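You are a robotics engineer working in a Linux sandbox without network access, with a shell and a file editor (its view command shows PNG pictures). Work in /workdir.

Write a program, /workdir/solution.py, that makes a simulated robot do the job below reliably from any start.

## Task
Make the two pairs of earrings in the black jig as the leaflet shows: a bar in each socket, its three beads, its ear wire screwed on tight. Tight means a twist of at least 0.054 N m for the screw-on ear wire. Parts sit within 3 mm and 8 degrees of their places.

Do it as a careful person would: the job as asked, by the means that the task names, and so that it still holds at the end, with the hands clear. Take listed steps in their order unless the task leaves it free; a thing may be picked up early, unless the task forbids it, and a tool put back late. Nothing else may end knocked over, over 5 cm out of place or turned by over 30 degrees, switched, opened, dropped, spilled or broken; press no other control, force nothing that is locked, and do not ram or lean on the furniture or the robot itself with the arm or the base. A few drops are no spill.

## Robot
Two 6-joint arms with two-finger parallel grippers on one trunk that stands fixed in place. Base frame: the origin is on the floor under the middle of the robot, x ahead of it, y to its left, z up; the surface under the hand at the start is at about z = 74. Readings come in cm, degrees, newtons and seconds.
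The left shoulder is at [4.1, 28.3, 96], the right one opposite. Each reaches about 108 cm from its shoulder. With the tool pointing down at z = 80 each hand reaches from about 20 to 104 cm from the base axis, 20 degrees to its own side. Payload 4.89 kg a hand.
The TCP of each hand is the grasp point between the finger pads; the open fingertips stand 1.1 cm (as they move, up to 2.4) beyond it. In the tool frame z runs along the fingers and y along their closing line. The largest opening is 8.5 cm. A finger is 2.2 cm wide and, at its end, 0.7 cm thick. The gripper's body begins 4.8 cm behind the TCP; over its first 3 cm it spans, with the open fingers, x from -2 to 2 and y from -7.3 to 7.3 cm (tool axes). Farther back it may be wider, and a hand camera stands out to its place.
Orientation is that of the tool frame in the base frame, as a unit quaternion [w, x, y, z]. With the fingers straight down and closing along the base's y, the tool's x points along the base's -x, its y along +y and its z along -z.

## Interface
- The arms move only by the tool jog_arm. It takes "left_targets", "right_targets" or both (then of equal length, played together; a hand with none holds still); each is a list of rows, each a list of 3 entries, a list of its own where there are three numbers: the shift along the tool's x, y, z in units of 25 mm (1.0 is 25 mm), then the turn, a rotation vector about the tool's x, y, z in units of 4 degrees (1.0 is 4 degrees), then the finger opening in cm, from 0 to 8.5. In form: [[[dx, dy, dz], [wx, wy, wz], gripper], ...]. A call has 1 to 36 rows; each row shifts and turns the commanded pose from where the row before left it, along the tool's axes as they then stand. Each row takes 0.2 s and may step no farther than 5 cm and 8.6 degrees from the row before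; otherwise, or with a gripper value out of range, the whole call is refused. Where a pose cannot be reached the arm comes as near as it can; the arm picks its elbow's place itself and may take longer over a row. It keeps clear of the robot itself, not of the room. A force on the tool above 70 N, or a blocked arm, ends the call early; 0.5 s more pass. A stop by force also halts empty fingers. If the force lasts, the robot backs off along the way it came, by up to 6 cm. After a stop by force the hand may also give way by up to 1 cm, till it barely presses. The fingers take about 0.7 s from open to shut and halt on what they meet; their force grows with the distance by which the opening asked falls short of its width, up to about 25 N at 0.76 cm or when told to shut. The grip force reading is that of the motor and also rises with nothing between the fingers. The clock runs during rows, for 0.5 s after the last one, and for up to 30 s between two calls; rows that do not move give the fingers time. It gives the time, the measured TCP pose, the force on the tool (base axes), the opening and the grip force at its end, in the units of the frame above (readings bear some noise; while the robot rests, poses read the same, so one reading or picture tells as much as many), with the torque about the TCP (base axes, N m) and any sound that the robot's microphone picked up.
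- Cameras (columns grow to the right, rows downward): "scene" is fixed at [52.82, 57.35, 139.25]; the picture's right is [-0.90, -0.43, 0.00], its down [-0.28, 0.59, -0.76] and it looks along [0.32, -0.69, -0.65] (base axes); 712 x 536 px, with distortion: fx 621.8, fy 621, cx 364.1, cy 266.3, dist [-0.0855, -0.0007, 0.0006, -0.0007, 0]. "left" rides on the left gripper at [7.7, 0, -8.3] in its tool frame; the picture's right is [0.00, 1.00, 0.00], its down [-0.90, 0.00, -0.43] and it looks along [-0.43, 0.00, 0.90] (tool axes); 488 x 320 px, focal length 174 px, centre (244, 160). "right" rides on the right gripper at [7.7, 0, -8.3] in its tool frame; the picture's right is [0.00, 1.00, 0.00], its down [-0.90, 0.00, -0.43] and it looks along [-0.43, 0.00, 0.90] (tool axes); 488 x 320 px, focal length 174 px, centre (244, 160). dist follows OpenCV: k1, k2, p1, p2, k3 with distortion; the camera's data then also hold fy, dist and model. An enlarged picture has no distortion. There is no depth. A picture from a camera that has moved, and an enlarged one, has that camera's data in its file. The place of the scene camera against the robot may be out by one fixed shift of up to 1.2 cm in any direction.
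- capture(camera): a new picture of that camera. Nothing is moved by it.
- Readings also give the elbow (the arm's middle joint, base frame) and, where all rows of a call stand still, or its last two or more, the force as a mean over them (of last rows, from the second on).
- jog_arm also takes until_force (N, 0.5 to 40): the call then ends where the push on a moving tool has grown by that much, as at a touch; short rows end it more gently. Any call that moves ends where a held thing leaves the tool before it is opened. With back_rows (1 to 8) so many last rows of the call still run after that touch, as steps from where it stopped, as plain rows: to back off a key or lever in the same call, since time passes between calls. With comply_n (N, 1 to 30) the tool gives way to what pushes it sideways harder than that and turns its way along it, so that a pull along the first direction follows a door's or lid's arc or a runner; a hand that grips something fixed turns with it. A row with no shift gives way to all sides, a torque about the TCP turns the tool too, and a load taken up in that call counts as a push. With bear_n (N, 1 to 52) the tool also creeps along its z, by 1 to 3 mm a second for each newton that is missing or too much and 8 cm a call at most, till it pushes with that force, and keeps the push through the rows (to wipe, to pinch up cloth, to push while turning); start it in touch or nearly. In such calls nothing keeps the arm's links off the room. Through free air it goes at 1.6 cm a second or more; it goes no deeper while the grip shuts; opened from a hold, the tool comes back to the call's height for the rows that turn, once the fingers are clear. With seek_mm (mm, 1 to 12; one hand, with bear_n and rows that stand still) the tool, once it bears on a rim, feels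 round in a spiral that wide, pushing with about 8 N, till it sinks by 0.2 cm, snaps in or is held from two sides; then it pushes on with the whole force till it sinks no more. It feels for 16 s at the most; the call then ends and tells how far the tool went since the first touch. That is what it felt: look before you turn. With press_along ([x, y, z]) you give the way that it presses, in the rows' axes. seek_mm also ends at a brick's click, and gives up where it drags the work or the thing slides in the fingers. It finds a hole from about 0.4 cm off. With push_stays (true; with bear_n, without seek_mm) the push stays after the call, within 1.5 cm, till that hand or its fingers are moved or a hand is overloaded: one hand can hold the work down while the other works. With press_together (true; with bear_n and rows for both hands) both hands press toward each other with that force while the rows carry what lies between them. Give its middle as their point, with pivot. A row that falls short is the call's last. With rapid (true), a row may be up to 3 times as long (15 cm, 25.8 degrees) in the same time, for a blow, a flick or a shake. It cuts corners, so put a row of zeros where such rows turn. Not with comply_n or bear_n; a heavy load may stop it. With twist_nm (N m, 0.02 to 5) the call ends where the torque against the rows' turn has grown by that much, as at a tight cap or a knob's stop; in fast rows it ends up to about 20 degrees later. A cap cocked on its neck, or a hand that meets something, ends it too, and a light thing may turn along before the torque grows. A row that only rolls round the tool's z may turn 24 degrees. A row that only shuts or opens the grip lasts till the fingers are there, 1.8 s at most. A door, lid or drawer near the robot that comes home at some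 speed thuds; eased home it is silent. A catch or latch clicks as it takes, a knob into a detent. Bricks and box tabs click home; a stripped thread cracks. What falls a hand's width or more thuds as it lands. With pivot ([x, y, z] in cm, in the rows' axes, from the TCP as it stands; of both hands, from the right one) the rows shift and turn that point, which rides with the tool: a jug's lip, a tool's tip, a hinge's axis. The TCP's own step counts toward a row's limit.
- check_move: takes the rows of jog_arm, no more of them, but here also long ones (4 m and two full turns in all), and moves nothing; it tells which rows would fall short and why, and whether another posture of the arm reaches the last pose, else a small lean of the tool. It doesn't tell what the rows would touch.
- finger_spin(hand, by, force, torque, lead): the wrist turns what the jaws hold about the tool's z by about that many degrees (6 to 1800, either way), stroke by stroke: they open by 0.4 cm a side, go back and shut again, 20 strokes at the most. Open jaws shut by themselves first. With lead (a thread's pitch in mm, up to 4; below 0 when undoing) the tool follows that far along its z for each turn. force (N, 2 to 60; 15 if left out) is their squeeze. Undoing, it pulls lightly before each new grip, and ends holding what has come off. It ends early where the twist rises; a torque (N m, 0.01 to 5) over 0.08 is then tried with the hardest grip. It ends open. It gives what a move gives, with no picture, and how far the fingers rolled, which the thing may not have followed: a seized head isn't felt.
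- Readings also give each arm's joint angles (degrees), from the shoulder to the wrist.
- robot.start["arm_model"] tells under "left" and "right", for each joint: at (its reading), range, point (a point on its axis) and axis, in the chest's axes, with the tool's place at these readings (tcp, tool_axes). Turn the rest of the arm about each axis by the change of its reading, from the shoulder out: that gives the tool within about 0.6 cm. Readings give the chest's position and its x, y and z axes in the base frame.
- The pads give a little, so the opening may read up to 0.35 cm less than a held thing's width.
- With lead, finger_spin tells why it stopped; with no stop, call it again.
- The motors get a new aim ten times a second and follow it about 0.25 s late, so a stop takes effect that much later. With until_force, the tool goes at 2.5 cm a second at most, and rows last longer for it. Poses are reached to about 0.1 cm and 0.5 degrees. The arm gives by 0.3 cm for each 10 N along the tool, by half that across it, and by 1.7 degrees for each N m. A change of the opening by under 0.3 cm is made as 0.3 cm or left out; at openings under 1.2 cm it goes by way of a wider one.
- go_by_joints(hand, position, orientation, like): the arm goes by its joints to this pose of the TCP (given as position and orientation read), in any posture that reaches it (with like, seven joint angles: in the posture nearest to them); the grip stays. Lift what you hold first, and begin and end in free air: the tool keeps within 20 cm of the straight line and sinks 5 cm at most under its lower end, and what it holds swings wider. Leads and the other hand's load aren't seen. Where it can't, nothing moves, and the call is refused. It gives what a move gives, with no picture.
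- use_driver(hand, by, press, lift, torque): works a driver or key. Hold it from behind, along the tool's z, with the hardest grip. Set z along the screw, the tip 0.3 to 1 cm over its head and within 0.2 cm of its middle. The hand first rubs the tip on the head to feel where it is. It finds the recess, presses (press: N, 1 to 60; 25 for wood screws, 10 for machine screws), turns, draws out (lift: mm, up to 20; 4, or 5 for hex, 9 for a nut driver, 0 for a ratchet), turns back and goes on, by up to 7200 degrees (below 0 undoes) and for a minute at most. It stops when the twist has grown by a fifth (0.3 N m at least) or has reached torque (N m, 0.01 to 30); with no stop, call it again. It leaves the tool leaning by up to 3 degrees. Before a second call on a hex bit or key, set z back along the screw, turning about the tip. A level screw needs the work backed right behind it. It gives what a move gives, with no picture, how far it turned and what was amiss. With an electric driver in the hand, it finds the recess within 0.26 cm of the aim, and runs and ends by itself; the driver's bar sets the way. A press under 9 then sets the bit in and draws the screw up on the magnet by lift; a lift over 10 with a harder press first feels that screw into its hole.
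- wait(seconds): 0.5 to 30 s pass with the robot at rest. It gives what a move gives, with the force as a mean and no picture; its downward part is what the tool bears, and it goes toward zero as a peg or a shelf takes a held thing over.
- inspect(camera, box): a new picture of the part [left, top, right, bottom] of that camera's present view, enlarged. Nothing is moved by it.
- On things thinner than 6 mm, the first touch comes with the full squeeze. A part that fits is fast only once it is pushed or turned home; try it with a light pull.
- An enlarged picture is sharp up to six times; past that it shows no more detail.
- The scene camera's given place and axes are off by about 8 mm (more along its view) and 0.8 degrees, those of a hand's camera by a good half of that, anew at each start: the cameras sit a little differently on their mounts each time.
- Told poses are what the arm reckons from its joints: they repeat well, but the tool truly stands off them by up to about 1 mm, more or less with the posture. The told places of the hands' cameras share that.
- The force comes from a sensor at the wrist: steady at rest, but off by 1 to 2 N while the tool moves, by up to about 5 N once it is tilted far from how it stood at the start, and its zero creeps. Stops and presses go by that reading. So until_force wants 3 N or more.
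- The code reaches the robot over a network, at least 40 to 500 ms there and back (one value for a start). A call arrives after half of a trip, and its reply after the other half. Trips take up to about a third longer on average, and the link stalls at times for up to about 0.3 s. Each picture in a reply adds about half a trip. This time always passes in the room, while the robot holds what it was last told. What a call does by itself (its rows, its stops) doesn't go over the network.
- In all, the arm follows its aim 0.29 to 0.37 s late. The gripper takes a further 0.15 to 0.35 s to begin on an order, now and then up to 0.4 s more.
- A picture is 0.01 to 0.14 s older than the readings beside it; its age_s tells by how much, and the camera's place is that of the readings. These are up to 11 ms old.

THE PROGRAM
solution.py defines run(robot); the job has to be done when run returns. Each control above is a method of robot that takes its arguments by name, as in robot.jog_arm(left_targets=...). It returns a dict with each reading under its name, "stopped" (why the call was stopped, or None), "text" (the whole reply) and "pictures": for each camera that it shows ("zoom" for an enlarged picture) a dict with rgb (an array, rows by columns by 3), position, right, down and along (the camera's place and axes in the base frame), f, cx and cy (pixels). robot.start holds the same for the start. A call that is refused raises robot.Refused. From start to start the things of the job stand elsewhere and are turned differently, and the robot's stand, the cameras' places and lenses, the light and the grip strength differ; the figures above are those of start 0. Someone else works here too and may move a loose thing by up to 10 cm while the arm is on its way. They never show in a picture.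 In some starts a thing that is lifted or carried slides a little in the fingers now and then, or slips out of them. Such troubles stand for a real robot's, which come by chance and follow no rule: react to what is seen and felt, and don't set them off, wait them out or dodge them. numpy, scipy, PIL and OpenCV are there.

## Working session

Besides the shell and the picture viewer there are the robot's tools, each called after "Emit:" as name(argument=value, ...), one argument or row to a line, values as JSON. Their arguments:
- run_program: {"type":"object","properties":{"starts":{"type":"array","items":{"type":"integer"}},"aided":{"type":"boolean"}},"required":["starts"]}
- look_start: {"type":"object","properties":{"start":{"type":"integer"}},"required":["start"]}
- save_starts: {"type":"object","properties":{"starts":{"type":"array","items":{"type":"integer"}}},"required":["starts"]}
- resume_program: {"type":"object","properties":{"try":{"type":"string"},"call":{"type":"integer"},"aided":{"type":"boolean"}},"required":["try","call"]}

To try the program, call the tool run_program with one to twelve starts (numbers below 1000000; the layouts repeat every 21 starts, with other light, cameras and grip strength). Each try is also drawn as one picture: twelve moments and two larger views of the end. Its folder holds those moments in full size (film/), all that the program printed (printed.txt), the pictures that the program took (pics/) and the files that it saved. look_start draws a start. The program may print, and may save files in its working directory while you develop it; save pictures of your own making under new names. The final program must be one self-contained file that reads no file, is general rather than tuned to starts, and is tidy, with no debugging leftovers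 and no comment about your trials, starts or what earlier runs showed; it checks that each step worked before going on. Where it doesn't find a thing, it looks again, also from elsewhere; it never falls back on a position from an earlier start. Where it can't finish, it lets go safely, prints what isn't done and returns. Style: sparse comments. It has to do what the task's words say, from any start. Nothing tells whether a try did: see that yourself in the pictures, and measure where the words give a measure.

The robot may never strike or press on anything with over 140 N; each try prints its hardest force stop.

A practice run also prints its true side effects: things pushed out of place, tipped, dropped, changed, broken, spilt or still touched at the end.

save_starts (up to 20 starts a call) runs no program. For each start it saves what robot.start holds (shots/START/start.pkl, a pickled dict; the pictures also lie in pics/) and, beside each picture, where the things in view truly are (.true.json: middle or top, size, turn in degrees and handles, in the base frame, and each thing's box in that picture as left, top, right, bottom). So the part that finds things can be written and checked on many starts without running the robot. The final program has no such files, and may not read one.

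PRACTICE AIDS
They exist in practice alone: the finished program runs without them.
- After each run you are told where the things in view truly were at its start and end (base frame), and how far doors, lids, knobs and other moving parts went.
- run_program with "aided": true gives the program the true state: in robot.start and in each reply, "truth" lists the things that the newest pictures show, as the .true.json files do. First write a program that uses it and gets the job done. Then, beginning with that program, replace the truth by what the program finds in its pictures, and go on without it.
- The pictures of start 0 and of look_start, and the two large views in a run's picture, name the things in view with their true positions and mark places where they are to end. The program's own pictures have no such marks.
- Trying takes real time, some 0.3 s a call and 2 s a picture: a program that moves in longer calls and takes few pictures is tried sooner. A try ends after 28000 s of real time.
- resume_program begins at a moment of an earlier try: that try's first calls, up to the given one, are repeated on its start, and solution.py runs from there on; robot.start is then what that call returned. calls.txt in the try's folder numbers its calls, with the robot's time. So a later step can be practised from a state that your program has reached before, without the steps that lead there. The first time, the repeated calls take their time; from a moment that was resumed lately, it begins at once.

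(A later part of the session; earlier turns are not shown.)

```bash
cd /workdir && ls && wc -l src/* && cat build.py && cat src/a_base.py src/b_arm.py
```

```text
build.py
dev
pics
runs
shots
solution.py
src
start0
w
  171 src/a_base.py
  142 src/b_arm.py
   86 src/c_jig.py
  126 src/d_shapes.py
  122 src/e_fit.py
  113 src/f_bench.py
  169 src/g_find.py
  197 src/h_plan.py
  268 src/i_handle.py
  131 src/j_screw.py
   59 src/k_run.py
 1584 total
import sys,glob,os
src=''.join(open(f).read() for f in sorted(glob.glob('/workdir/src/*.py')))
if len(sys.argv)==1:
    src=''.join(l for l in src.splitlines(True) if '#DBG' not in l)
else:
    src+='\nONLY = %s\n'%os.environ.get('ONLY','(0,1,2,3)')
for extra in sys.argv[1:]:
    src+=open(f'/workdir/dev/{extra}.py').read()
open('/workdir/solution.py','w').write(src)
compile(src,'solution.py','exec')
print(len(src.splitlines()),'lines')
"""Makes two pairs of bead earrings in their jig. Lengths are in cm, angles in degrees."""
from copy import deepcopy
from dataclasses import dataclass, replace
from itertools import product

import cv2
import numpy as np
from scipy.linalg import block_diag
from scipy.ndimage import maximum_filter, median_filter
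from scipy.optimize import least_squares
from scipy.spatial import ConvexHull
from scipy.spatial.distance import cdist
from scipy.spatial.transform import Rotation

UP = np.array([0., 0., 1.])
CAMERA = np.array([7.7, 0., -8.3])
FINGERTIP = 2.38
LEAST_BEND = 10
TABLE_HEIGHT = 74.

# All work is done in the jig's frame: origin amid the sockets, level with their rings, stripes at -x, pink at +y.
TABLE, TRAY, RIM, JIG_TOP = -2.48, -1.68, -1.15, -.4
JIG_HALF = (3, 9.8)
TRAY_FRONT, TRAY_BACK, TRAY_SIDE = -17.5, 11.5, 27
TABLE_FRONT, BACK_WALL, SIDE_WALL = -24, 57.5, -66
SOCKETS = (6.6, 2.2, -2.2, -6.6)
HOLDERS = [(5.5, y) for y in (18.1, 13.5, -13.5, -18.1)]
PEGS = [(x, side * y) for x in (.5, -4.5, -9.5) for y in (13.5, 18.1, 22.7) for side in (1, -1) if x > -9 or y < 20]
BAR_TIP = 5.12
HUES = dict(pink=338, purple=273, teal=166)
TIGHT = .08  # N m, with a margin over the .054 that is asked
FREE_STROKES = 11  # half turns that an ear wire runs freely on its thread

# The leaflet's steps: what goes to each socket, and the height of its centre there.
STEPS = ((('bar',) * 4, .07), (('pink', 'pink', 'purple', 'purple'), 1.42), (('rondelle',) * 4, 2.62),
         (('pink', 'pink', 'teal', 'teal'), 3.82), (('wire',) * 4, 5.24))


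class Trouble(Exception):
    """Something went wrong that another try may mend."""


def turn(vector):
    return Rotation.from_rotvec(np.asarray(vector, float), degrees=True).as_matrix()


def heading(yaw):
    a = np.radians(yaw)
    return np.stack([np.cos(a), np.sin(a), 0 * a], -1)


def bearing(vector):
    return np.degrees(np.arctan2(vector[1], vector[0]))


def wrap(angle, period=360):
    return (angle + period / 2) % period - period / 2


def norm(vector):
    return np.linalg.norm(vector, axis=-1)


def unit(vector):
    return vector / np.maximum(norm(vector), 1e-9)[..., None]


def angle(a, b):
    return np.degrees(np.arccos(np.clip(a @ b, -1, 1)))


def apart(a, b):
    return norm((np.asarray(a) - b)[..., :2])


class Pose:
    """A hand's pose: the TCP, its yaw, and the horizontal way that the fingers lean (length: degrees)."""

    def __init__(self, p, yaw, lean=(0, 0, 0)):
        self.p, self.yaw, self.lean = np.array(p, float), float(yaw), np.array(lean, float)
        self.R = turn(np.cross(self.lean, UP)) @ turn([0, 0, yaw]) @ np.diag([-1., 1., -1.])

    @classmethod
    def holding(cls, point, in_tool, yaw, lean=(0, 0, 0)):
        pose = cls(point, yaw, lean)
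        pose.p -= pose.R @ in_tool
        return pose

    def moved(self, by):
        return Pose(self.p + by, self.yaw, self.lean)

    def at_height(self, z):
        return self.moved(UP * (z - self.p[2]))

    def toward(self, other, s):
        return Pose(self.p + s * (other.p - self.p), self.yaw + s * (other.yaw - self.yaw),
                    self.lean + s * (other.lean - self.lean))


class Frame:
    def __init__(self, origin=(0, 0, 0), yaw=0):
        self.origin, self.yaw, self.R = np.array(origin, float), yaw, turn([0, 0, yaw])

    def place(self, points):
        return np.asarray(points, float) @ self.R.T + self.origin

    def local(self, points):
        return (np.asarray(points, float) - self.origin) @ self.R


class View:
    """A picture with its camera; fix corrects the camera's mount (a turn and a shift in its own axes)."""

    def __init__(self, picture, frame=Frame(), fix=np.zeros(6)):
        self.rgb = np.asarray(picture['rgb'])
        self.f, self.centre = picture['f'], np.array([picture['cx'], picture['cy']]) - .5
        u, _, vt = np.linalg.svd(np.array([picture[k] for k in ('right', 'down', 'along')], float).T)
        self.told = frame.local(picture['position']), frame.R.T @ u @ vt
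        self.image = cv2.GaussianBlur(self.rgb.astype(np.float32), (0, 0), .9)
        self.clear = np.ones(self.rgb.shape[:2], np.uint8)
        self.correct(fix)

    def correct(self, fix):
        p, R = self.told
        self.p, self.R = p + R @ fix[3:], R @ turn(fix[:3])
        return self

    def pixel(self, points):
        d = (points - self.p) @ self.R
        return d[..., :2] / np.maximum(d[..., 2:], .01) * self.f + self.centre

    def on_level(self, pixels, z):
        d = (np.asarray(pixels) - self.centre) / self.f
        d = np.concatenate([d, np.ones_like(d[..., :1])], -1) @ self.R.T
        return self.p + d * (z - self.p[2]) / d[..., 2:]

    def shows(self, pixels, border=3):
        return ((pixels > border) & (pixels < np.array(self.rgb.shape[1::-1]) - 1 - border)).all(-1)

    def scale(self, point):
        return self.f / ((point - self.p) @ self.R[:, 2])

    def across(self, point):
        """Two directions at right angles to the line of sight."""
        ray = unit(point - self.p)
        right = unit(np.cross(self.R[:, 1], ray))
        return np.array([right, np.cross(ray, right)])

    def hide(self, points, margin):
        if not len(points):
            return
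        outline = cv2.convexHull(self.pixel(points).clip(-3000, 3000).astype(np.int32))
        cv2.fillConvexPoly(self.clear, outline, 0)
        cv2.polylines(self.clear, [outline], True, 0, 2 * margin + 1)

    def hide_part(self, part, margin):
        """Hides its body and what stands up from that, but not the space beside them."""
        points, heights = part.points(), part.kind.shape.points[:, 2]
        for piece in (points[heights < .8], points[heights > .6]):
            self.hide(piece, margin)


def sample(image, pixels):
    flat = np.clip(pixels, -9, 9999).astype(np.float32).reshape(-1, 2)
    padded = np.resize(flat, (-(-len(flat) // 512), 512, 2))
    found = cv2.remap(image, padded, None, cv2.INTER_LINEAR, borderMode=cv2.BORDER_REPLICATE)
    return found.reshape(-1, *image.shape[2:])[:len(flat)].reshape(*pixels.shape[:-1], *image.shape[2:])


def blur(image, sigma):
    return cv2.GaussianBlur(image.astype(np.float32), (0, 0), sigma)


def hand_boxes(opening):
    """The hand as boxes (low corner, high corner) in the half of the tool frame with y above 0."""
    g = opening / 2
    return np.array([[(-1.1, g, -1.4), (1.1, g + .7, FINGERTIP)], [(-1.1, g, -1.4), (1.1, g + 1.3, 1.5)],
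                     [(-1.4, g, -2), (1.4, g + 2.1, -.9)], [(-2, 0, -4), (2, g + 3.2, -1.8)],
                     [(-2, 0, -5.5), (2, g / 2 + 5, -4)], [(-3.8, 0, -8), (3.8, 6.9, -5.5)],
                     [(-4.6, 0, -22), (4.6, 4.6, -8)], [(4, 0, -12), (9.5, 2.5, -7.6)]])


def corners(box):
    return np.array(list(product(*box.T)))


class Arm:
    """One arm, with its poses and pictures in the jig's frame as this arm sees it."""

    def __init__(self, robot, name, jig):
        self.robot, self.name = robot, name
        model, chest = robot.start['arm_model'][name], np.array(robot.start['chest position'])
        joints, across = np.array(model['point']) + chest, unit(np.array(model['axis'][1]))
        tcp, along = np.array(model['tcp']) + chest, np.array(model['tool_axes'][2])
        self.hand_length = (tcp - joints[5]) @ along
        wrist = tcp - self.hand_length * along
        self.upper, self.fore, self.link = (norm(np.cross(d, across)) for d in (
            joints[3] - joints[1], joints[4] - joints[3], wrist - joints[4]))
        self.offset = (wrist - joints[0]) @ across
        self.base = jig.local(joints[0])
        self.home = Pose(jig.local(joints[0] * [1, .85, 1] + [42, 0, 8]), -jig.yaw)
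        self.jig, self.fix, self.grip, self.load = jig, np.zeros(6), 3, None
        self.read(robot.start)

    def read(self, reply):
        self.reply = reply
        w, x, y, z = reply[self.name + '_orientation']
        self.p = self.jig.local(reply[self.name + '_position'])
        self.R = self.jig.R.T @ Rotation.from_quat([x, y, z, w]).as_matrix()
        self.opening, self.squeeze = reply[self.name + '_opening'], reply[self.name + '_grip_force']
        self.force = np.array(reply[self.name + '_wrist_force']) @ self.jig.R
        self.twist = reply[self.name + '_moment'][2]
        along = self.R[:, 2]
        lean = unit(along * [1, 1, 0]) * np.degrees(np.arctan2(norm(along[:2]), -along[2]))
        self.pose = self.solve(Pose(self.p, bearing(-turn(np.cross(UP, lean)) @ self.R[:, 0]), lean))[0]

    def adopt(self, found):
        self.jig = Frame(self.jig.place(found.origin), self.jig.yaw + found.yaw)
        self.base, self.home = found.local(self.base), Pose(found.local(self.home.p), -self.jig.yaw)
        self.read(self.reply)

    def solve(self, pose):
        """The pose with its yaw wound into the last joint's range, that joint, the elbow's bend and the arm's line."""
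        wrist = pose.p - self.hand_length * pose.R[:, 2]
        swing = bearing(wrist - self.base) - np.degrees(np.arcsin(self.offset / max(apart(wrist, self.base), 20)))
        swing = wrap(swing + self.jig.yaw) - self.jig.yaw
        out, across = heading(swing), heading(swing + 90)
        link = unit(np.cross(pose.R[:, 2], across))
        roll = np.degrees(np.arctan2(-link @ pose.R[:, 1], -link @ pose.R[:, 0]))
        knuckle = wrist - self.link * link
        r, h = (knuckle - self.base) @ out, knuckle[2] - self.base[2]
        bend = np.arccos(np.clip((r * r + h * h - self.upper ** 2 - self.fore ** 2) / (2 * self.upper * self.fore), -1, 1))
        lift = np.arctan2(h, r) + np.arctan2(self.fore * np.sin(bend), self.upper + self.fore * np.cos(bend))
        elbow = self.base + self.upper * (np.cos(lift) * out + np.sin(lift) * UP)
        bends = wrist, knuckle, knuckle - self.offset * across, elbow
        line = np.vstack([np.linspace(a, b, count) for a, b, count in zip(bends, bends[1:], (2, 3, 7))])
        return Pose(pose.p, swing + roll + wrap(pose.yaw - swing - roll), pose.lean), roll, np.degrees(bend), line

    def reaches(self, pose, least_bend=14, most_roll=172):
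        _, roll, bend, _ = self.solve(pose)
        return least_bend < bend < 148 and abs(roll) < most_roll

    def outward(self, point):
        return unit((point - self.base) * [1, 1, 0])

    def within_reach(self, pose):
        """A pose in free air, drawn toward the shoulder as far as it takes to reach it."""
        for step in np.arange(0, 15, .5):
            drawn = pose.moved(-step * self.outward(pose.p))
            if self.reaches(drawn, 10):
                return drawn
        return pose

    def jog(self, rows, **options):
        """Plays rows of (shift, turn, opening); tells whether they ran without a stop."""
        rows = [[[float(x) / 2.5 for x in d], [float(x) / 4 for x in w], float(g)] for d, w, g in rows]
        for first in range(0, len(rows), 36):
            self.read(self.robot.jog_arm(**{self.name + '_targets': rows[first:first + 36]}, **options))
            if self.reply['stopped']:
                return False
        return True

    def still(self, count=1):
        return [((0, 0, 0), (0, 0, 0), self.grip)] * count

    def go(self, *poses, settle=0, brisk=False):
        rows, start, p, R = [], self.pose, self.p, self.R
        pace, turning = (6, 15) if brisk else (3.6, 7.6)
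        for goal in poses:
            swing = np.hypot(goal.yaw - start.yaw, norm(goal.lean - start.lean))
            count = int(max(norm(goal.p - start.p) / pace, swing / turning)) + 1
            for k in range(count):
                pose = start.toward(goal, (k + 1) / count)
                rows.append((R.T @ (pose.p - p), Rotation.from_matrix(R.T @ pose.R).as_rotvec(True), self.grip))
                p, R = pose.p, pose.R
            rows += self.still(settle if goal is poses[-1] else 1)
            start = goal
        if not self.jog(rows, rapid=brisk):
            raise Trouble('the hand was stopped on its way')

    def shift(self, by, step=2., **options):
        count = int(norm(by) / step) + 1
        return self.jog([(self.R.T @ by / count, (0, 0, 0), self.grip)] * count, **options)

    def trim(self, point):
        """The arm moves in whole millimetres; this takes the nearest one."""
        for _ in range(2):
            error = self.jig.R @ (point - self.p)
            if abs(error[:2]).max() < .065 and abs(error[2]) < .09:
                break
            self.shift(np.round(error, 1) @ self.jig.R)

    def feel(self, by, force=4, step=.15):
        """Moves till a touch; tells whether there was one."""
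        return not self.shift(np.asarray(by, float), step, until_force=force)

        self.grip = opening
        self.jog(self.still())

    def inspect(self, point, span):
        """An enlarged picture, span wide at the point."""
        x, y, z = self.R.T @ (point - self.p) - CAMERA
        depth = max(.903 * z - .43 * x, 1)
        width = int(np.clip(174.5 * span / depth, 82, 480))
        size = np.array([width, round(width * 320 / 488)])
        middle = np.array([244, 160]) + 174.5 / depth * np.array([y, -.903 * x - .43 * z])
        corner = np.clip(np.round(middle - size / 2), 0, [488, 320] - size)
        reply = self.robot.inspect(camera=self.name, box=[int(v) for v in (*corner, *(corner + size))])
        view = View(reply['pictures']['zoom'], self.jig, self.fix)
        for box, side in product(hand_boxes(self.opening)[:3], (1, -1)):
            view.hide(corners(box) * [1, side, 1] @ self.R.T + self.p, 2)
        return view
```

```bash
cd /workdir && cat src/c_jig.py src/d_shapes.py src/e_fit.py
```

```text
def search_jig(view):
    """Looks for a pink and a teal stripe on a dark bar; gives a score and the jig."""
    cell, z = .25, TABLE_HEIGHT + 2.1
    x, y = np.meshgrid(np.arange(35, 125, cell), np.arange(-60, 60, cell), indexing='ij')
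    grid = np.stack([x, y, 0 * x + z], -1)
    pixels = view.pixel(grid)
    seen = view.shows(pixels)
    image = sample(view.image, pixels)
    r, g, b = np.moveaxis(image / (image.max(-1, keepdims=True) + 25), -1, 0)
    pink, teal = (blur(np.clip(tint, 0, .25) * seen, .8)
                  for tint in (np.minimum(r - g, 2 * (b - g) + .15), np.minimum(g - r, 2 * (b - r))))
    light = blur(np.log(image.mean(-1) + 20), 1.5)

    def at(field, yaw, *spots):
        shifts = Frame(yaw=yaw).place([(*s, 0) for s in spots]) / cell
        return np.array([cv2.warpAffine(field, np.float32([[1, 0, -dy], [0, 1, -dx]]), field.shape[::-1])
                         for dx, dy, _ in shifts])

    best = (0, None)
    for yaw in range(-180, 180, 5):
        stripes = [at(f, yaw, *[(-2.05, s * t) for t in (1.4, 3.4, 5.4, 7.4)]).mean(0)
                   - at(f, yaw, (-4.2, s * 4.4), (0, s * 4.4), (-2.05, -s * 4.4)).max(0) for f, s in ((pink, 1), (teal, -1))]
        dark = (at(light, yaw, (5.5, 6), (5.5, -6), (-6, 6), (-6, -6)).mean(0)
                - at(light, yaw, (1.7, 0), (1.7, 4.4), (1.7, -4.4), (1.7, 8), (1.7, -8)).mean(0))
        score = np.sqrt(np.maximum(stripes[0], 0) * np.maximum(stripes[1], 0)) * np.clip(dark * 2 + .2, 0, 1)
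        i = np.unravel_index(score.argmax(), score.shape)
        if score[i] > best[0]:
            best = (score[i], Frame(grid[i] + .36 * UP, yaw))
    return best


def jig_edges():
    """Points on the rims of the rings and stripes, their tangents, and the colour that falls off outward."""
    a = np.arange(0, 360, 10.)
    edges = [(1.054 * heading(a) + [0, y, 0], heading(a + 90), (1, 0, 0)) for y in SOCKETS]
    for y0, y1, colour in ((.8, 8, (1, 0, 0)), (-8, -.8, (0, 1, 0))):
        corners = np.array([[-2.49, y0, -.36], [-1.6, y0, -.36], [-1.6, y1, -.36], [-2.49, y1, -.36]])
        for a, b, count in zip(corners, np.roll(corners, -1, 0), (4, 16, 4, 16)):
            edges.append((np.linspace(a, b, count + 2)[1:-1], np.tile(unit(b - a), (count, 1)), colour))
    return (np.vstack([e[0] for e in edges]), np.vstack([e[1] for e in edges]),
            np.vstack([np.tile(e[2], (len(e[0]), 1)) for e in edges]).astype(np.float32))


def snap(profiles, offsets, reach):
    """The place and height of each profile's best peak near its middle."""
    k = np.clip(np.argmax(profiles * np.exp(-.5 * (offsets / reach) ** 2), 1), 1, len(offsets) - 2)
    a, b, c = (profiles[np.arange(len(k)), k + d] for d in (-1, 0, 1))
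    return offsets[k] + np.clip(.5 * (a - c) / np.minimum(a - 2 * b + c, -1e-6), -1, 1) * (offsets[1] - offsets[0]), b


def fit_jig(views, fix, free_mount):
    """Fits the jig, and the camera's mount too if free; gives both and the share of edges that agree."""
    points, tangents, colours = jig_edges()
    x = np.r_[np.zeros(4), fix]
    slack = np.r_[.1, .1, 1 if free_mount else 30, .01, np.full(6, 1 if free_mount else 1e3)]
    prior = x.copy()
    for stage, reach in enumerate((4, 4, 3, 2, 2)):
        now, found = Frame(x[:3], x[3]), []
        for view in views:
            u = view.correct(x[4:]).pixel(now.place(points))
            n = unit(view.pixel(now.place(points + .01 * tangents)) - u)[:, ::-1] * [-1, 1]
            m = np.flatnonzero(view.shows(u, 6))
            u, n = u[m], n[m]

            def fall(at):
                return ((sample(view.image, at - .5 * n) - sample(view.image, at + .5 * n)) * colours[m]).sum(-1)

            if stage == 0:
                steps = np.arange(-1.8, 1.8, .07) if free_mount else np.arange(-6, 6, .13)
                shifted = view.pixel(points[m] + np.array(list(product(steps, steps, [0])))[:, None])
                u = shifted[np.sqrt(np.maximum(fall(shifted), 0)).sum(1).argmax()]
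            offsets = np.arange(-reach - .5, reach + .6, .5)
            d, height = snap(fall(u + offsets[:, None, None] * n).T, offsets, reach)
            good = height > 2.5
            found.append((m[good], (u + d[:, None] * n)[good], n[good], len(m)))

        def misfit(x):
            placed = Frame(x[:3], x[3]).place(points)
            return np.concatenate([((view.correct(x[4:]).pixel(placed[m]) - u) * n).sum(1)
                                   for view, (m, u, n, _) in zip(views, found)] + [(x - prior) * slack])

        x = least_squares(misfit, x, loss='soft_l1', f_scale=.5).x
    agree = (abs(misfit(x)[:-10]) < 1).sum() / max(sum(f[3] for f in found), 50)
    return Frame(x[:3], x[3]), x[4:], agree


def ring(radius, z, sides=24, phase=0):
    return radius * heading(phase + np.arange(sides) * 360 / sides) + z * UP


def loop(radius, z, sides=16, facing=UP):
    points = ring(radius, z, sides)
    return np.vstack([points, points[:1]]), facing, 0


def chain(a, b, radius, spacing):
    """Balls (x, y, z, radius) along a line."""
    points = np.linspace(a, b, int(norm(np.subtract(a, b)) / spacing) + 2)
    return np.c_[points, np.full(len(points), radius)]


def attitudes(tilts, yaws, spins):
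    return list(Rotation.from_euler('ZYZ', list(product(yaws, tilts, spins)), degrees=True).as_matrix())


class Shape:
    """A part's edges: the outlines and creases of convex bodies, and lines (points, side they show from, offset)."""

    def __init__(self, bodies, lines=(), crease=16):
        edges = [(a, b, np.array([side, side]), True, offset) for line, side, offset in lines for a, b in zip(line, line[1:])]
        for body in map(np.vstack, bodies):
            hull = ConvexHull(body)
            for i, beside in enumerate(hull.neighbors):
                for j in beside[beside > i]:
                    normals = hull.equations[[i, j], :3]
                    if angle(*normals) > 1:
                        edges.append((*body[np.intersect1d(*hull.simplices[[i, j]])], normals, angle(*normals) > crease, 0))
        rows = []
        for a, b, *rest in edges:
            count = max(round(norm(b - a) / .13), 1)
            rows += [(a + (k + .5) / count * (b - a), (b - a) / count, *rest) for k in range(count)]
        self.points, self.steps, self.normals, self.sharp, self.offsets = map(np.array, zip(*rows))

    def height(self, R):
        """How far its centre is above the floor that it rests on."""
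        return -(self.points @ R[2]).min()

    def seen(self, view, centre, R):
        """The edges in view: their points, pixels, normals in the picture and lengths."""
        facing = self.normals @ (R.T @ (view.p - centre)) >= (self.normals * self.points[:, None]).sum(-1)
        shown = facing.any(1) & (self.sharp | ~facing.all(1))
        points = self.points[shown] @ R.T + centre
        pixels = view.pixel(points)
        steps = view.pixel(points + self.steps[shown] @ R.T) - pixels
        normals, scale = unit(steps)[:, ::-1] * [-1, 1], view.scale(centre)
        return points, pixels + scale * self.offsets[shown, None] * normals, normals, norm(steps) / scale


@dataclass(eq=False)
class Kind:
    shape: Shape
    balls: np.ndarray
    lying: list
    propped: list
    width: float
    spins: range
    grips: range
    either_way: bool
    sure: float

    @property
    def standing(self):
        return attitudes([0], [0], self.spins)


HOOK = np.array([(x, 0, z) for x, z in [(0, 1.27), *((.475 - .475 * c, 2.04 + .475 * s) for c, s, _ in heading(
    np.arange(0, 181, 18))), (.89, 1.37), (.95, 1.11), (1.12, .88)]])
BEAD = Kind(
    Shape([[ring(r, s * z, 8, phase) for r, z, phase in ((.8, .235, 0), (.61, .52, 22.5), (.37, .79, 0)) for s in (1, -1)]],
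          [loop(.19, s * .79, 8, s * UP) for s in (1, -1)], crease=5),
    np.array([(0, 0, 0, .82)]), attitudes([25, 45, 57, 70, 90], range(0, 360, 8), [0, 22.5]),
    attitudes(range(6, 91, 12), range(0, 360, 12), [0, 15, 30]),
    width=1.5, spins=range(0, 45, 6), grips=range(22, 360, 45), either_way=True, sure=.55)
RONDELLE = Kind(
    Shape([[ring(.61, .38), ring(.61, -.38)]], [loop(r, s * z, 16, s * UP) for r, z in ((.255, .39), (.165, .31)) for s in (1, -1)]),
    np.array([(0, 0, 0, .66)]), attitudes([25, 45, 90], range(0, 360, 15), [0]), attitudes(range(6, 91, 12), range(0, 360, 15), [0]),
    width=1.2, spins=range(1), grips=range(0, 360, 15), either_way=True, sure=.77)
WIRE = Kind(
    Shape([[ring(.6, -.45), ring(.6, .44), ring(.13, .745)]], [(HOOK, np.zeros(3), side * .03) for side in (1, -1)]),
    np.vstack([(0, 0, 0, .72), np.c_[HOOK, np.full(len(HOOK), .08)], (0, 0, 1.65, .08), (.92, 0, 1.7, .08)]),
    [R for tilts, spins in (([66, 78, 90, 100], [80, -80]), ([90], [55, -55, *range(120, 241, 30)]), ([72], [0, 28, -28]))
     for R in attitudes(tilts, range(0, 360, 6), spins)],
    attitudes(range(15, 136, 12), range(0, 360, 8), range(0, 360, 40)),
    width=1.2, spins=range(0, 360, 10), grips=range(0, 360, 180), either_way=False, sure=.63)
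BAR = Kind(
    Shape([[ring(.7, -.55, 6), ring(.7, .35, 6), ring(.45, .55, 6)], [ring(.105, .55), ring(.105, 5.05)]]),
    np.vstack([(0, 0, 0, .85), chain((0, 0, 1), (0, 0, 5), .12, .3)]),
    attitudes([90, 97], range(0, 360, 4), [0, 30]) + attitudes([12, 24], range(0, 360, 15), [0, 20, 40]),
    attitudes(range(32, 118, 7), range(0, 360, 4), [0, 30]),
    width=.2, spins=range(0, 60, 10), grips=range(0, 360, 15), either_way=False, sure=.64)
# How far a part may be from where it is thought to be, along x, y and z.
ON_FLOOR, PROPPED = np.diag([9, 9, .06]), np.diag([9, 9, .3])
IN_PLACE, LIFTED, IN_FINGERS = np.diag([.12, .12, .06]), np.diag([.02, .02, .5]), np.diag([.045, .1, .13])
SOCKET = Shape([], [loop(1.055, 0, 36), loop(.75, 0, 6)])
KINDS = dict(bar=BAR, bead=BEAD, pink=BEAD, purple=BEAD, teal=BEAD, rondelle=RONDELLE, wire=WIRE)


@dataclass(eq=False)
class Part:
    """A part, in the jig's frame or, while it is held, in the tool's. Till it is seen from close, its turn is a guess."""
    name: str
    centre: np.ndarray
    R: np.ndarray
    seen: bool = False

    @property
    def kind(self):
        return KINDS[self.name]

    def balls(self):
        return np.c_[self.kind.balls[:, :3] @ self.R.T + self.centre, self.kind.balls[:, 3]]

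    def points(self):
        return self.kind.shape.points @ self.R.T + self.centre

    def into(self, pose):
        return Part(self.name, pose.R.T @ (self.centre - pose.p), pose.R.T @ self.R)

    def out_of(self, pose):
        return Part(self.name, pose.R @ self.centre + pose.p, pose.R @ self.R)


def edge_field(view, point, width):
    """Each pixel's edge direction as a doubled angle, evened out in strength and spread over width."""
    image = np.log(view.image + 25)
    gx, gy = (cv2.Sobel(image, -1, *axis, scale=1 / 8) for axis in ((1, 0), (0, 1)))
    xx, yy, xy = ((a * b).sum(-1) * view.clear for a, b in ((gx, gx), (gy, gy), (gx, gy)))
    field = np.dstack([xx - yy, 2 * xy]) / (.6 * blur(xx + yy, 2.5) + .4 * (xx + yy) + 1.5e-4)[..., None]
    field[[0, -1]] = field[:, [0, -1]] = 0
    return blur(field, max(width * view.scale(point), .6))


def edge_strength(field, pixels, normals):
    along = sample(field, pixels)
    return along[..., 0] * (normals[:, 0] ** 2 - normals[:, 1] ** 2) + along[..., 1] * 2 * normals[:, 0] * normals[:, 1]


def scan(shape, view, field, centre, R, shifts):
    """The mean edge strength at the best of the shifted places, and that place."""
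    _, pixels, normals, lengths = shape.seen(view, centre, R)
    places = centre + shifts @ view.across(centre)
    scores = edge_strength(field, pixels + (view.pixel(places) - view.pixel(centre))[:, None], normals) @ lengths
    return scores.max() / lengths.sum(), places[scores.argmax()]


def settle(shape, views, fields, centres, R, floor, stiffness):
    """Draws the shape onto the edges, with one turn for all views and a place for each."""
    centres, size = np.array(centres), 3 + 2 * len(views)
    for reach in (.1, .08, .06, .045, .035, .03):
        rows, pulls = [block_diag(stiffness, .3 * np.eye(size - 3))], [np.zeros(size)]
        for k, (view, field) in enumerate(zip(views, fields)):
            if floor is not None:
                centres[k] = view.on_level(view.pixel(centres[k]), floor + shape.height(R))
            points, pixels, normals, lengths = shape.seen(view, centres[k], R)
            offsets = np.linspace(-2, 2, 17) * reach
            probes = pixels + view.scale(centres[k]) * offsets[:, None, None] * normals
            off, strength = snap(edge_strength(field, probes, normals).T, offsets, reach)
            weight = np.sqrt(lengths / (1 + (2 * off / reach) ** 2)) * strength.clip(0, 1)
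            push = np.c_[normals, -(normals * (pixels - view.centre)).sum(1) / view.f] @ view.R.T
            row = np.zeros((len(points), size))
            row[:, :3], row[:, 3 + 2 * k:5 + 2 * k] = np.cross(points - centres[k], push), push @ view.across(centres[k]).T
            rows.append(row * weight[:, None])
            pulls.append(off * weight)
        step = np.linalg.lstsq(np.vstack(rows), np.concatenate(pulls), rcond=None)[0]
        R = turn(np.degrees(step[:3])) @ R
        centres += [shift @ view.across(centre) for view, centre, shift in zip(views, centres, step[3:].reshape(-1, 2))]
    shares = []
    for view, field, centre in zip(views, fields, centres):
        _, pixels, normals, lengths = shape.seen(view, centre, R)
        in_sight = max((sample(view.clear, pixels) * view.shows(pixels, 0)) @ lengths, .6 * lengths.sum())
        shares.append(np.clip(edge_strength(field, pixels, normals) / .4, -1, 1) @ lengths / in_sight)
    return np.mean(shares), centres, R


def disc(radius):
    steps = np.linspace(-radius, radius, 2 * int(radius / .09) + 3)
    return np.array([point for point in product(steps, steps) if norm(point) < 1.05 * radius])


def fit_shape(shape, views, near, radius, turns, slack, floor, stiffness):
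    """Finds the shape within radius of near; gives a score, its centre and its turn.

    What the views leave open is taken from near and the floor, which may be out by the columns of slack."""
    coarse, fine = ([edge_field(view, near, width) for view in views] for width in (.05, .015))
    wide, narrow = disc(radius), disc(.17)

    def resting(R):
        return near if floor is None else np.r_[near[:2], floor + shape.height(R)]

    found = sorted(((*scan(shape, views[0], coarse[0], resting(R), R, wide), R) for R in turns), key=lambda f: -f[0])
    better = []
    for _, centre, R in found[:60]:
        if floor is not None:
            centre = views[0].on_level(views[0].pixel(centre), resting(R)[2])
        scores, centres = zip(*(scan(shape, view, field, centre, R, narrow) for view, field in zip(views, coarse)))
        better.append((np.mean(scores), centres, R))
    score, centres, R = max((settle(shape, views, fine, centres, R, floor, stiffness)
                             for _, centres, R in sorted(better, key=lambda f: -f[0])[:8]), key=lambda f: f[0])
    rows = [view.across(centre) / .02 for view, centre in zip(views, centres)] + [np.linalg.inv(slack)]
    pulls = [row @ centre for row, centre in zip(rows, [*centres, resting(R)])]
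    return score, np.linalg.lstsq(np.vstack(rows), np.concatenate(pulls), rcond=None)[0], R


def fit_part(kind, views, near, radius, slack, floor, expected, others, margin):
    """Fits a part with the expected tilt, unless one of the other turns suits the pictures better by the margin."""
    axis = expected[0][:, 2]
    found = fit_shape(kind.shape, views, near, radius, expected, slack, floor, 8 * np.eye(3) - 7.85 * np.outer(axis, axis))
    if others:
        other = fit_shape(kind.shape, views, near, radius, others, slack, floor, .15 * np.eye(3))
        if other[0] > found[0] + margin:
            return other
    return found


def on_jig(point, margin=0):
    return (abs(point[..., :2]) - margin < JIG_HALF).all(-1)


def floor_at(point):
    x, y = point[..., 0], point[..., 1]
    return np.select([on_jig(point), (x > TRAY_FRONT) & (x < TRAY_BACK) & (abs(y) < TRAY_SIDE)], [JIG_TOP, TRAY], TABLE)


def spots(view, middle, half):
    """Where something small stands out from the floor near middle, the plainest first."""
    x, y = np.meshgrid(*(m + np.arange(-h - 2, h + 2, .1) for m, h in zip(middle, half)), indexing='ij')
    grid = np.stack([x, y, 0 * x], -1)
    grid[..., 2] = floor_at(grid) + .6
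    pixels = view.pixel(grid)
    image = sample(view.image, pixels)
    grounds = [median_filter(image, size, mode='mirror') for size in ((41, 1, 1), (1, 41, 1))]
    odd = np.min([abs(image - ground).sum(-1) / (ground.sum(-1) + 60) for ground in grounds], 0)
    size = blur(np.clip(odd / .15, 0, 1) ** 2 * sample(view.clear, pixels) * view.shows(pixels), 3.5)
    peaks = (size == maximum_filter(size, 9)) & (size > .27) & (abs(grid[..., :2] - middle[:2]) < half).all(-1)
    return grid[peaks][np.argsort(-size[peaks])]


def colour_at(view, point):
    """The colour of the bead at the point; None if there is no bead."""
    mean = sample(view.image, view.pixel(point + disc(.45) @ view.across(point))).mean(0)
    hue, saturation, _ = cv2.cvtColor(mean[None, None], cv2.COLOR_RGB2HSV)[0, 0]
    return next((name for name in HUES if abs(wrap(hue - HUES[name])) < 30 and saturation > .24), None)
```

```bash
cd /workdir && cat src/f_bench.py src/g_find.py
```

```text
def rims(inset, z):
    """Points along the tray's four sides."""
    front, back, side = TRAY_FRONT + inset, TRAY_BACK - inset, TRAY_SIDE - inset
    ends = [(front, -side, z), (front, side, z), (back, side, z), (back, -side, z)]
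    return [np.linspace(a, b, 150) for a, b in zip(ends, np.roll(ends, 1, 0))]


def on_leaflet(across, up):
    return np.stack(np.broadcast_arrays(.52 * up, across, .854 * up), -1)


def leaflet_balls(foot=Frame((13.5, 0, TABLE)), half=29.5):
    """The leaflet and its stand; by default, all the room that they may take."""
    rows = [on_leaflet([-half, half], up) * [1, 1, raised] for up in np.arange(0, 31, 1.5) for raised in (0, 1)]
    return np.vstack([chain(*foot.place(row), 1, 1.5) for row in rows])


def furniture():
    """The tray's rim, pegs and holders and the jig, as balls."""
    balls = [np.c_[rim, np.full(len(rim), .35)] for rim in rims(.3, RIM - .3)]
    balls += [chain((*peg, TRAY + .2), (*peg, TRAY + .5), .12, 1) for peg in PEGS]
    balls += [np.c_[ring(.87, TRAY + .14, 20) + (*place, 0), np.full(20, .13)] for place in HOLDERS]
    balls += [chain((x, -9.4, JIG_TOP - .4), (x, 9.4, JIG_TOP - .4), .4, .7) for x in np.linspace(-2.6, 2.6, 6)]
    balls += [np.c_[ring(.85, -.2, 12) + (0, y, 0), np.full(12, .22)] for y in SOCKETS]
    return np.vstack(balls)


def gap(pose, opening, balls, load=None):
    """How near the hand, or the part in it, comes to any of the balls."""
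    local = (balls[:, :3] - pose.p) @ pose.R
    near = norm(local - [0, 0, -8]) < 18 + balls[:, 3]
    local, boxes = local[near], hand_boxes(opening)[:, :, None]
    folded = np.c_[local[:, 0], abs(local[:, 1]), local[:, 2]]
    gaps = norm(np.maximum(np.maximum(boxes[:, 0] - folded, folded - boxes[:, 1]), 0))
    if load:
        held = load.balls()[:, None]
        gaps = np.vstack([gaps, norm(local - held[..., :3]) - held[..., 3]])
    return np.min(gaps - balls[near, 3], initial=9)


class Bench:
    """The arms, the parts, and the ways that the hands can take among them."""

    def __init__(self, arms):
        self.arms, self.fixed, self.leaflet = arms, furniture(), leaflet_balls()
        self.loose = [Part('bar', np.array([*place, TRAY + .55]), np.eye(3)) for place in HOLDERS]
        self.stacks, self.tight, self.in_doubt = [[] for _ in SOCKETS], set(), False

    def parts(self):
        return self.loose + sum(self.stacks, [])

    def other(self, arm):
        return self.arms[arm is self.arms[0]]

    def nearest_arm(self, point):
        return min(self.arms, key=lambda arm: apart(point, arm.base))

    def balls(self, without=()):
        return np.vstack([self.fixed, self.leaflet] + [part.balls() for part in self.parts() if part not in without])

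    def elbow_room(self, arm, pose):
        """The room between an arm's links and the table, the walls and the leaflet."""
        line = arm.solve(pose)[3]
        x, y, z = line.T
        return min(z.min() - TABLE - 1, BACK_WALL - x.max(), y.min() - SIDE_WALL, cdist(line, self.leaflet[:, :3]).min()) - 7

    def allows(self, arm, pose):
        """Whether the arm reaches the pose, with its links and its camera clear."""
        camera = pose.p + pose.R @ CAMERA
        return arm.reaches(pose, LEAST_BEND, 170) and camera[2] > floor_at(camera) + 2 and self.elbow_room(arm, pose) > 2

    def travel(self, arm, goal):
        """Goes up, across and down, as low as is clear; out of a tight place it first steps aside."""
        other = self.other(arm)
        balls = np.vstack([self.balls(), chain(other.p - 6 * other.R[:, 2], other.p - 22 * other.R[:, 2], 5, 3)])
        start, goal, opening = arm.pose, arm.solve(goal)[0], max(arm.grip, arm.opening)

        def clear(a, b, margin):
            count = int(max(norm(b.p - a.p), abs(b.yaw - a.yaw) / 8)) + 2
            way = (a.toward(b, s) for s in np.linspace(0, 1, count))
            return all(gap(pose, opening, balls, arm.load) > margin and arm.reaches(pose, 2)
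                       and self.elbow_room(arm, pose) > elbow_margin for pose in way)

        leaving, arriving = (min(gap(pose, opening, balls, arm.load) - .1, 1) for pose in (start, goal))
        elbow_margin = min(self.elbow_room(arm, start), self.elbow_room(arm, goal), 2) - .8
        for first in (start, *map(start.moved, [-3 * start.R[:, 2], *ring(2.5, .5, 8)])):
            for rise in (0, 1.5, 3, 5, 7, 9, 12, 15, 18, 22, 26) if first is start or clear(start, first, leaving) else ():
                level = min(start.p[2], goal.p[2]) + rise
                a, b = (arm.within_reach(pose.at_height(level)) if level > pose.p[2] else pose for pose in (first, goal))
                if clear(a, b, 1.2) and (a is first or clear(first, a, leaving)) and (b is goal or clear(b, goal, arriving)):
                    stops = [pose for pose in dict.fromkeys((first, a, b)) if pose not in (start, goal)]
                    return arm.go(*stops, goal, settle=1, brisk=not arm.load)
        raise Trouble('the hand has no clear way')

    def park(self, arm):
        if norm(arm.p - arm.home.p) > 1:
            self.travel(arm, arm.home)

    def look(self, arm, point, span, distance, yaw, tilt=0, aside=12):
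        """A picture of the point from a free pose, in which it lies so many degrees aside of the fingers' way."""
        balls = self.balls()
        for back, extra in product(range(0, 13, 3), range(0, 50, 4)):
            in_tool = CAMERA + (distance + back) * turn([0, -aside, 0]) @ UP
            pose = Pose.holding(point, in_tool, yaw, tilt * heading(yaw) + extra * arm.outward(point))
            if arm.reaches(pose):
                if self.allows(arm, pose) and gap(pose, arm.grip, balls) > 1.5:
                    self.park(self.other(arm))
                    self.travel(arm, pose)
                    return arm.inspect(point, span)
                distance += .7
        return None


def find_jig(robot):
    """The jig in the base frame, to a centimetre or two."""
    for camera in ('scene', 'left', 'right', 'scene'):
        score, jig = search_jig(View(robot.capture(camera=camera)['pictures'][camera]))
        if score > .14:
            return jig
    raise Trouble('the jig was not found')


def locate_jig(bench, arm):
    for swing in (0, 40, -40):
        view = bench.look(arm, np.zeros(3), 34, 27, bearing(-arm.base) + swing, 8)
        if view:
            found, _, agree = fit_jig([view], arm.fix, False)
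            if agree > .6:
                return arm.adopt(found)
    raise Trouble('the jig was not recognised from close')


def locate_leaflet(bench):
    """Finds the white sheet by its foot and sides."""
    point = np.array([16, 0, TABLE])
    view = bench.look(bench.nearest_arm(point), point, 80, 34, 0, 20, 15)
    if view is None:
        return
    across, up = np.linspace(-20, 20, 20), np.linspace(1, 12, 10)
    outside, inside = (np.vstack([on_leaflet(across, inset), on_leaflet(21 - inset, up), on_leaflet(inset - 21, up)])
                       for inset in (-.5, .4))

    def contrast(foot):
        paper, table = sample(view.image[..., 2], view.pixel(foot.place([inside, outside])))
        return np.mean(np.clip(np.log((paper + 10) / (table + 10)) / .3, -1, 1))

    places = product(np.arange(13, 21, .4), np.arange(-12, 12, .4), np.arange(-14, 14, 1.4))
    foot = max((Frame((x, y, TABLE), yaw) for x, y, yaw in places), key=contrast)
    note('leaflet', foot.origin, foot.yaw, round(contrast(foot), 2), foot=(foot.origin, foot.yaw))  #DBG
    bench.leaflet = leaflet_balls(foot, 21) if contrast(foot) > .6 else leaflet_balls()


def relocate(bench):
    """Finds the jig anew, in case it was pushed."""
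    for arm in bench.arms:
        bench.park(arm)
    jig = find_jig(arm.robot)
    for arm in bench.arms:
        found = Frame(arm.jig.local(jig.origin) * [1, 1, 0], wrap(jig.yaw - arm.jig.yaw))
        if norm(found.origin) > 3.5 or abs(found.yaw) > 9:
            arm.adopt(found)
    for arm in bench.arms:
        locate_jig(bench, arm)
    locate_leaflet(bench)


def calibrate(bench, arm):
    """Learns how the hand's camera sits on its mount, from views of the jig all round."""
    for _ in range(3):
        locate_jig(bench, arm)
        views = []
        for distance, swing, tilt in ((19, 45, 0), (23, 95, 5), (20, 20, 35), (17, 0, 15), (20, -45, 15), (23, -95, 5), (24, 0, 0)):
            views.append(bench.look(arm, np.zeros(3), 21, distance, bearing(-arm.base) + swing, tilt))
        found, fix, agree = fit_jig([view for view in views if view], arm.fix, True)
        if agree > .8 and sum(map(bool, views)) >= 4:
            arm.fix = fix
            arm.adopt(found)
            note('cal', arm.name, arm.jig.origin, round(arm.jig.yaw, 2), fix, round(agree, 2), origin=arm.jig.origin, yaw=arm.jig.yaw, fix=fix)  #DBG
            return
    raise Trouble('the hand camera could not be calibrated')


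def upright(R):
    return turn([0, 0, bearing(R[:, 0])])


def identify(name, views, near, propped=False):
    """A score and the part, if such a one lay there: on the floor, or propped up on something."""
    kind, radius = KINDS[name], .8 if name == 'bead' else 1.4
    if kind is BAR:
        views = deepcopy(views)
        for view, rim in product(views, map(np.vstack, zip(rims(0, TABLE), rims(.3, RIM), rims(.6, TRAY)))):
            view.hide(rim[apart(rim, near) < 8], 5)
    fits = [fit_shape(kind.shape, views, np.r_[near[:2], floor + .7], radius, kind.propped, PROPPED, None, .15 * np.eye(3)) if propped
            else fit_part(kind, views, near, radius, ON_FLOOR, floor, kind.standing, kind.lying, .09)
            for floor in set(floor_at(near + ring(.8, 0, 4)))]
    score, centre, R = max(fits, key=lambda found: found[0])
    note('  ex', name, round(score, 2), centre, round(angle(R[:, 2], UP)), propped * 'propped', quiet=True)  #DBG
    if kind is BEAD:
        name = colour_at(views[0], centre) or name
    if min(apart(HOLDERS, centre[:2])) < 1.1:
        score -= {WIRE: .07, RONDELLE: .14}.get(kind, 0)  # an empty holder looks much like them
    return score * (name != 'bead'), Part(name, centre, R @ turn([180 * (kind.either_way and R[2, 2] < 0), 0, 0]), True)


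def examine(bench, near, guess=None):
    """Looks from above and aslant; gives the loose part that lies there, or None."""
    arm, placed = bench.nearest_arm(near), sum(bench.stacks, [])
    ahead, suspects = bearing(arm.outward(near)), {'bead' if name in HUES else name for name in (guess, *missing(bench)) if name}
    silver = sorted(suspects - {'bead'} | {'rondelle', 'wire'}, key=lambda name: (name != guess, name not in suspects, name))
    distance = 20 if 'bar' in missing(bench) else 17  # a lost bar may be standing there
    for yaw in (ahead + np.clip(arm.pose.yaw - ahead, -50, 50), ahead + 90, ahead - 90):
        views = [bench.look(arm, near, 6 if guess in HUES else 11, distance, yaw, 0, aside) for aside in (3, 28)]
        views, found = [view for view in views if view], []
        if not views:
            continue
        for view, part in product(views, placed):
            view.hide_part(part, 2)
        names = ['bead'] + silver if on_jig(near) else ['bead'] if colour_at(views[0], near) else silver
        for name, propped in [(name, False) for name in names] + [(name, True) for name in names if name in suspects]:
            if propped and all(score < .6 * part.kind.sure for score, part in found):
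                break
            score, part = identify(name, views, near, propped)
            if all(apart(part.centre, other.centre) > .8 for other in placed):
                if score > part.kind.sure + .03 * propped:
                    return part
                found.append((score, part))
        score, part = max((item for item in found if {item[1].name} == suspects), key=lambda item: item[0], default=(0, None))
        if score > .68:
            return part
        if all(score < .75 * part.kind.sure for score, part in found):
            break
    return None


def missing(bench):
    wanted = [name for names, _ in STEPS for name in names]
    for part in bench.parts():
        if part.name in wanted:
            wanted.remove(part.name)
    return wanted


def register(bench, part):
    if part:
        bench.loose = [other for other in bench.loose if apart(part.centre, other.centre) > .7] + [part]


def survey(bench, near=None, thorough=False):
    """Looks over the tray and the table round it, from near outward, till no part is missing."""
    inner = [(x, y) for k, y in enumerate((-28, -9.3, 9.3, 28)) for x in (6, -6, -19)[::(-1) ** k]]
    outer = [(x, y) for x, y in product((18, 6, -6, -19), (42, 28, 9.3, -9.3, -28, -42)) if (x, y) not in inner]
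    cells = inner if near is None else [near[:2], *sorted(inner + outer, key=lambda cell: apart(near[:2], cell) + 8 * (cell in outer))]
    rounds = [(cells if thorough else cells[:13], 0)] + [(inner, 150), (inner, -70)] * thorough
    for cell, yaw in ((np.array([*cell, TRAY]), yaw) for cells, yaw in rounds for cell in cells):
        if not missing(bench):
            return
        view = bench.look(bench.nearest_arm(cell), cell, 40 if yaw else 32, 25, yaw, 0, 10)
        if view is None:
            continue
        for part in bench.parts():
            if part not in bench.loose or part.kind is BAR:
                view.hide_part(part, 5)
        view.hide(bench.leaflet[:, :3], 8)
        for y in SOCKETS:
            view.hide(np.vstack([ring(1.1, 0), ring(1.1, JIG_TOP)]) + (0, y, 0), 2)
        for place in spots(view, cell, (7.5, 10.3)):
            known = np.vstack([(0, 0, 99, 0)] + [part.balls() for part in bench.loose])
            fixture = on_jig(place, .5) and near is None or min(apart(HOLDERS, place[:2])) < 1.5 and not thorough
            if fixture or place[0] < TABLE_FRONT or (norm(known[:, :3] - place) - known[:, 3]).min() < .6:
                continue
            colour = colour_at(view, place)
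            if colour and not on_jig(place, .5):
                part = Part(colour, place + .2 * UP, np.eye(3))
            else:
                wanted = {*missing(bench)} if thorough or on_jig(place, .5) else {*missing(bench)} - {*HUES}
                part = examine(bench, place) if wanted else None
            note('spot', place[:2], colour, part and part.name, quiet=True)  #DBG
            if part and all(apart(part.centre, other.centre) > .7 for other in bench.loose):
                bench.loose.append(part)
```

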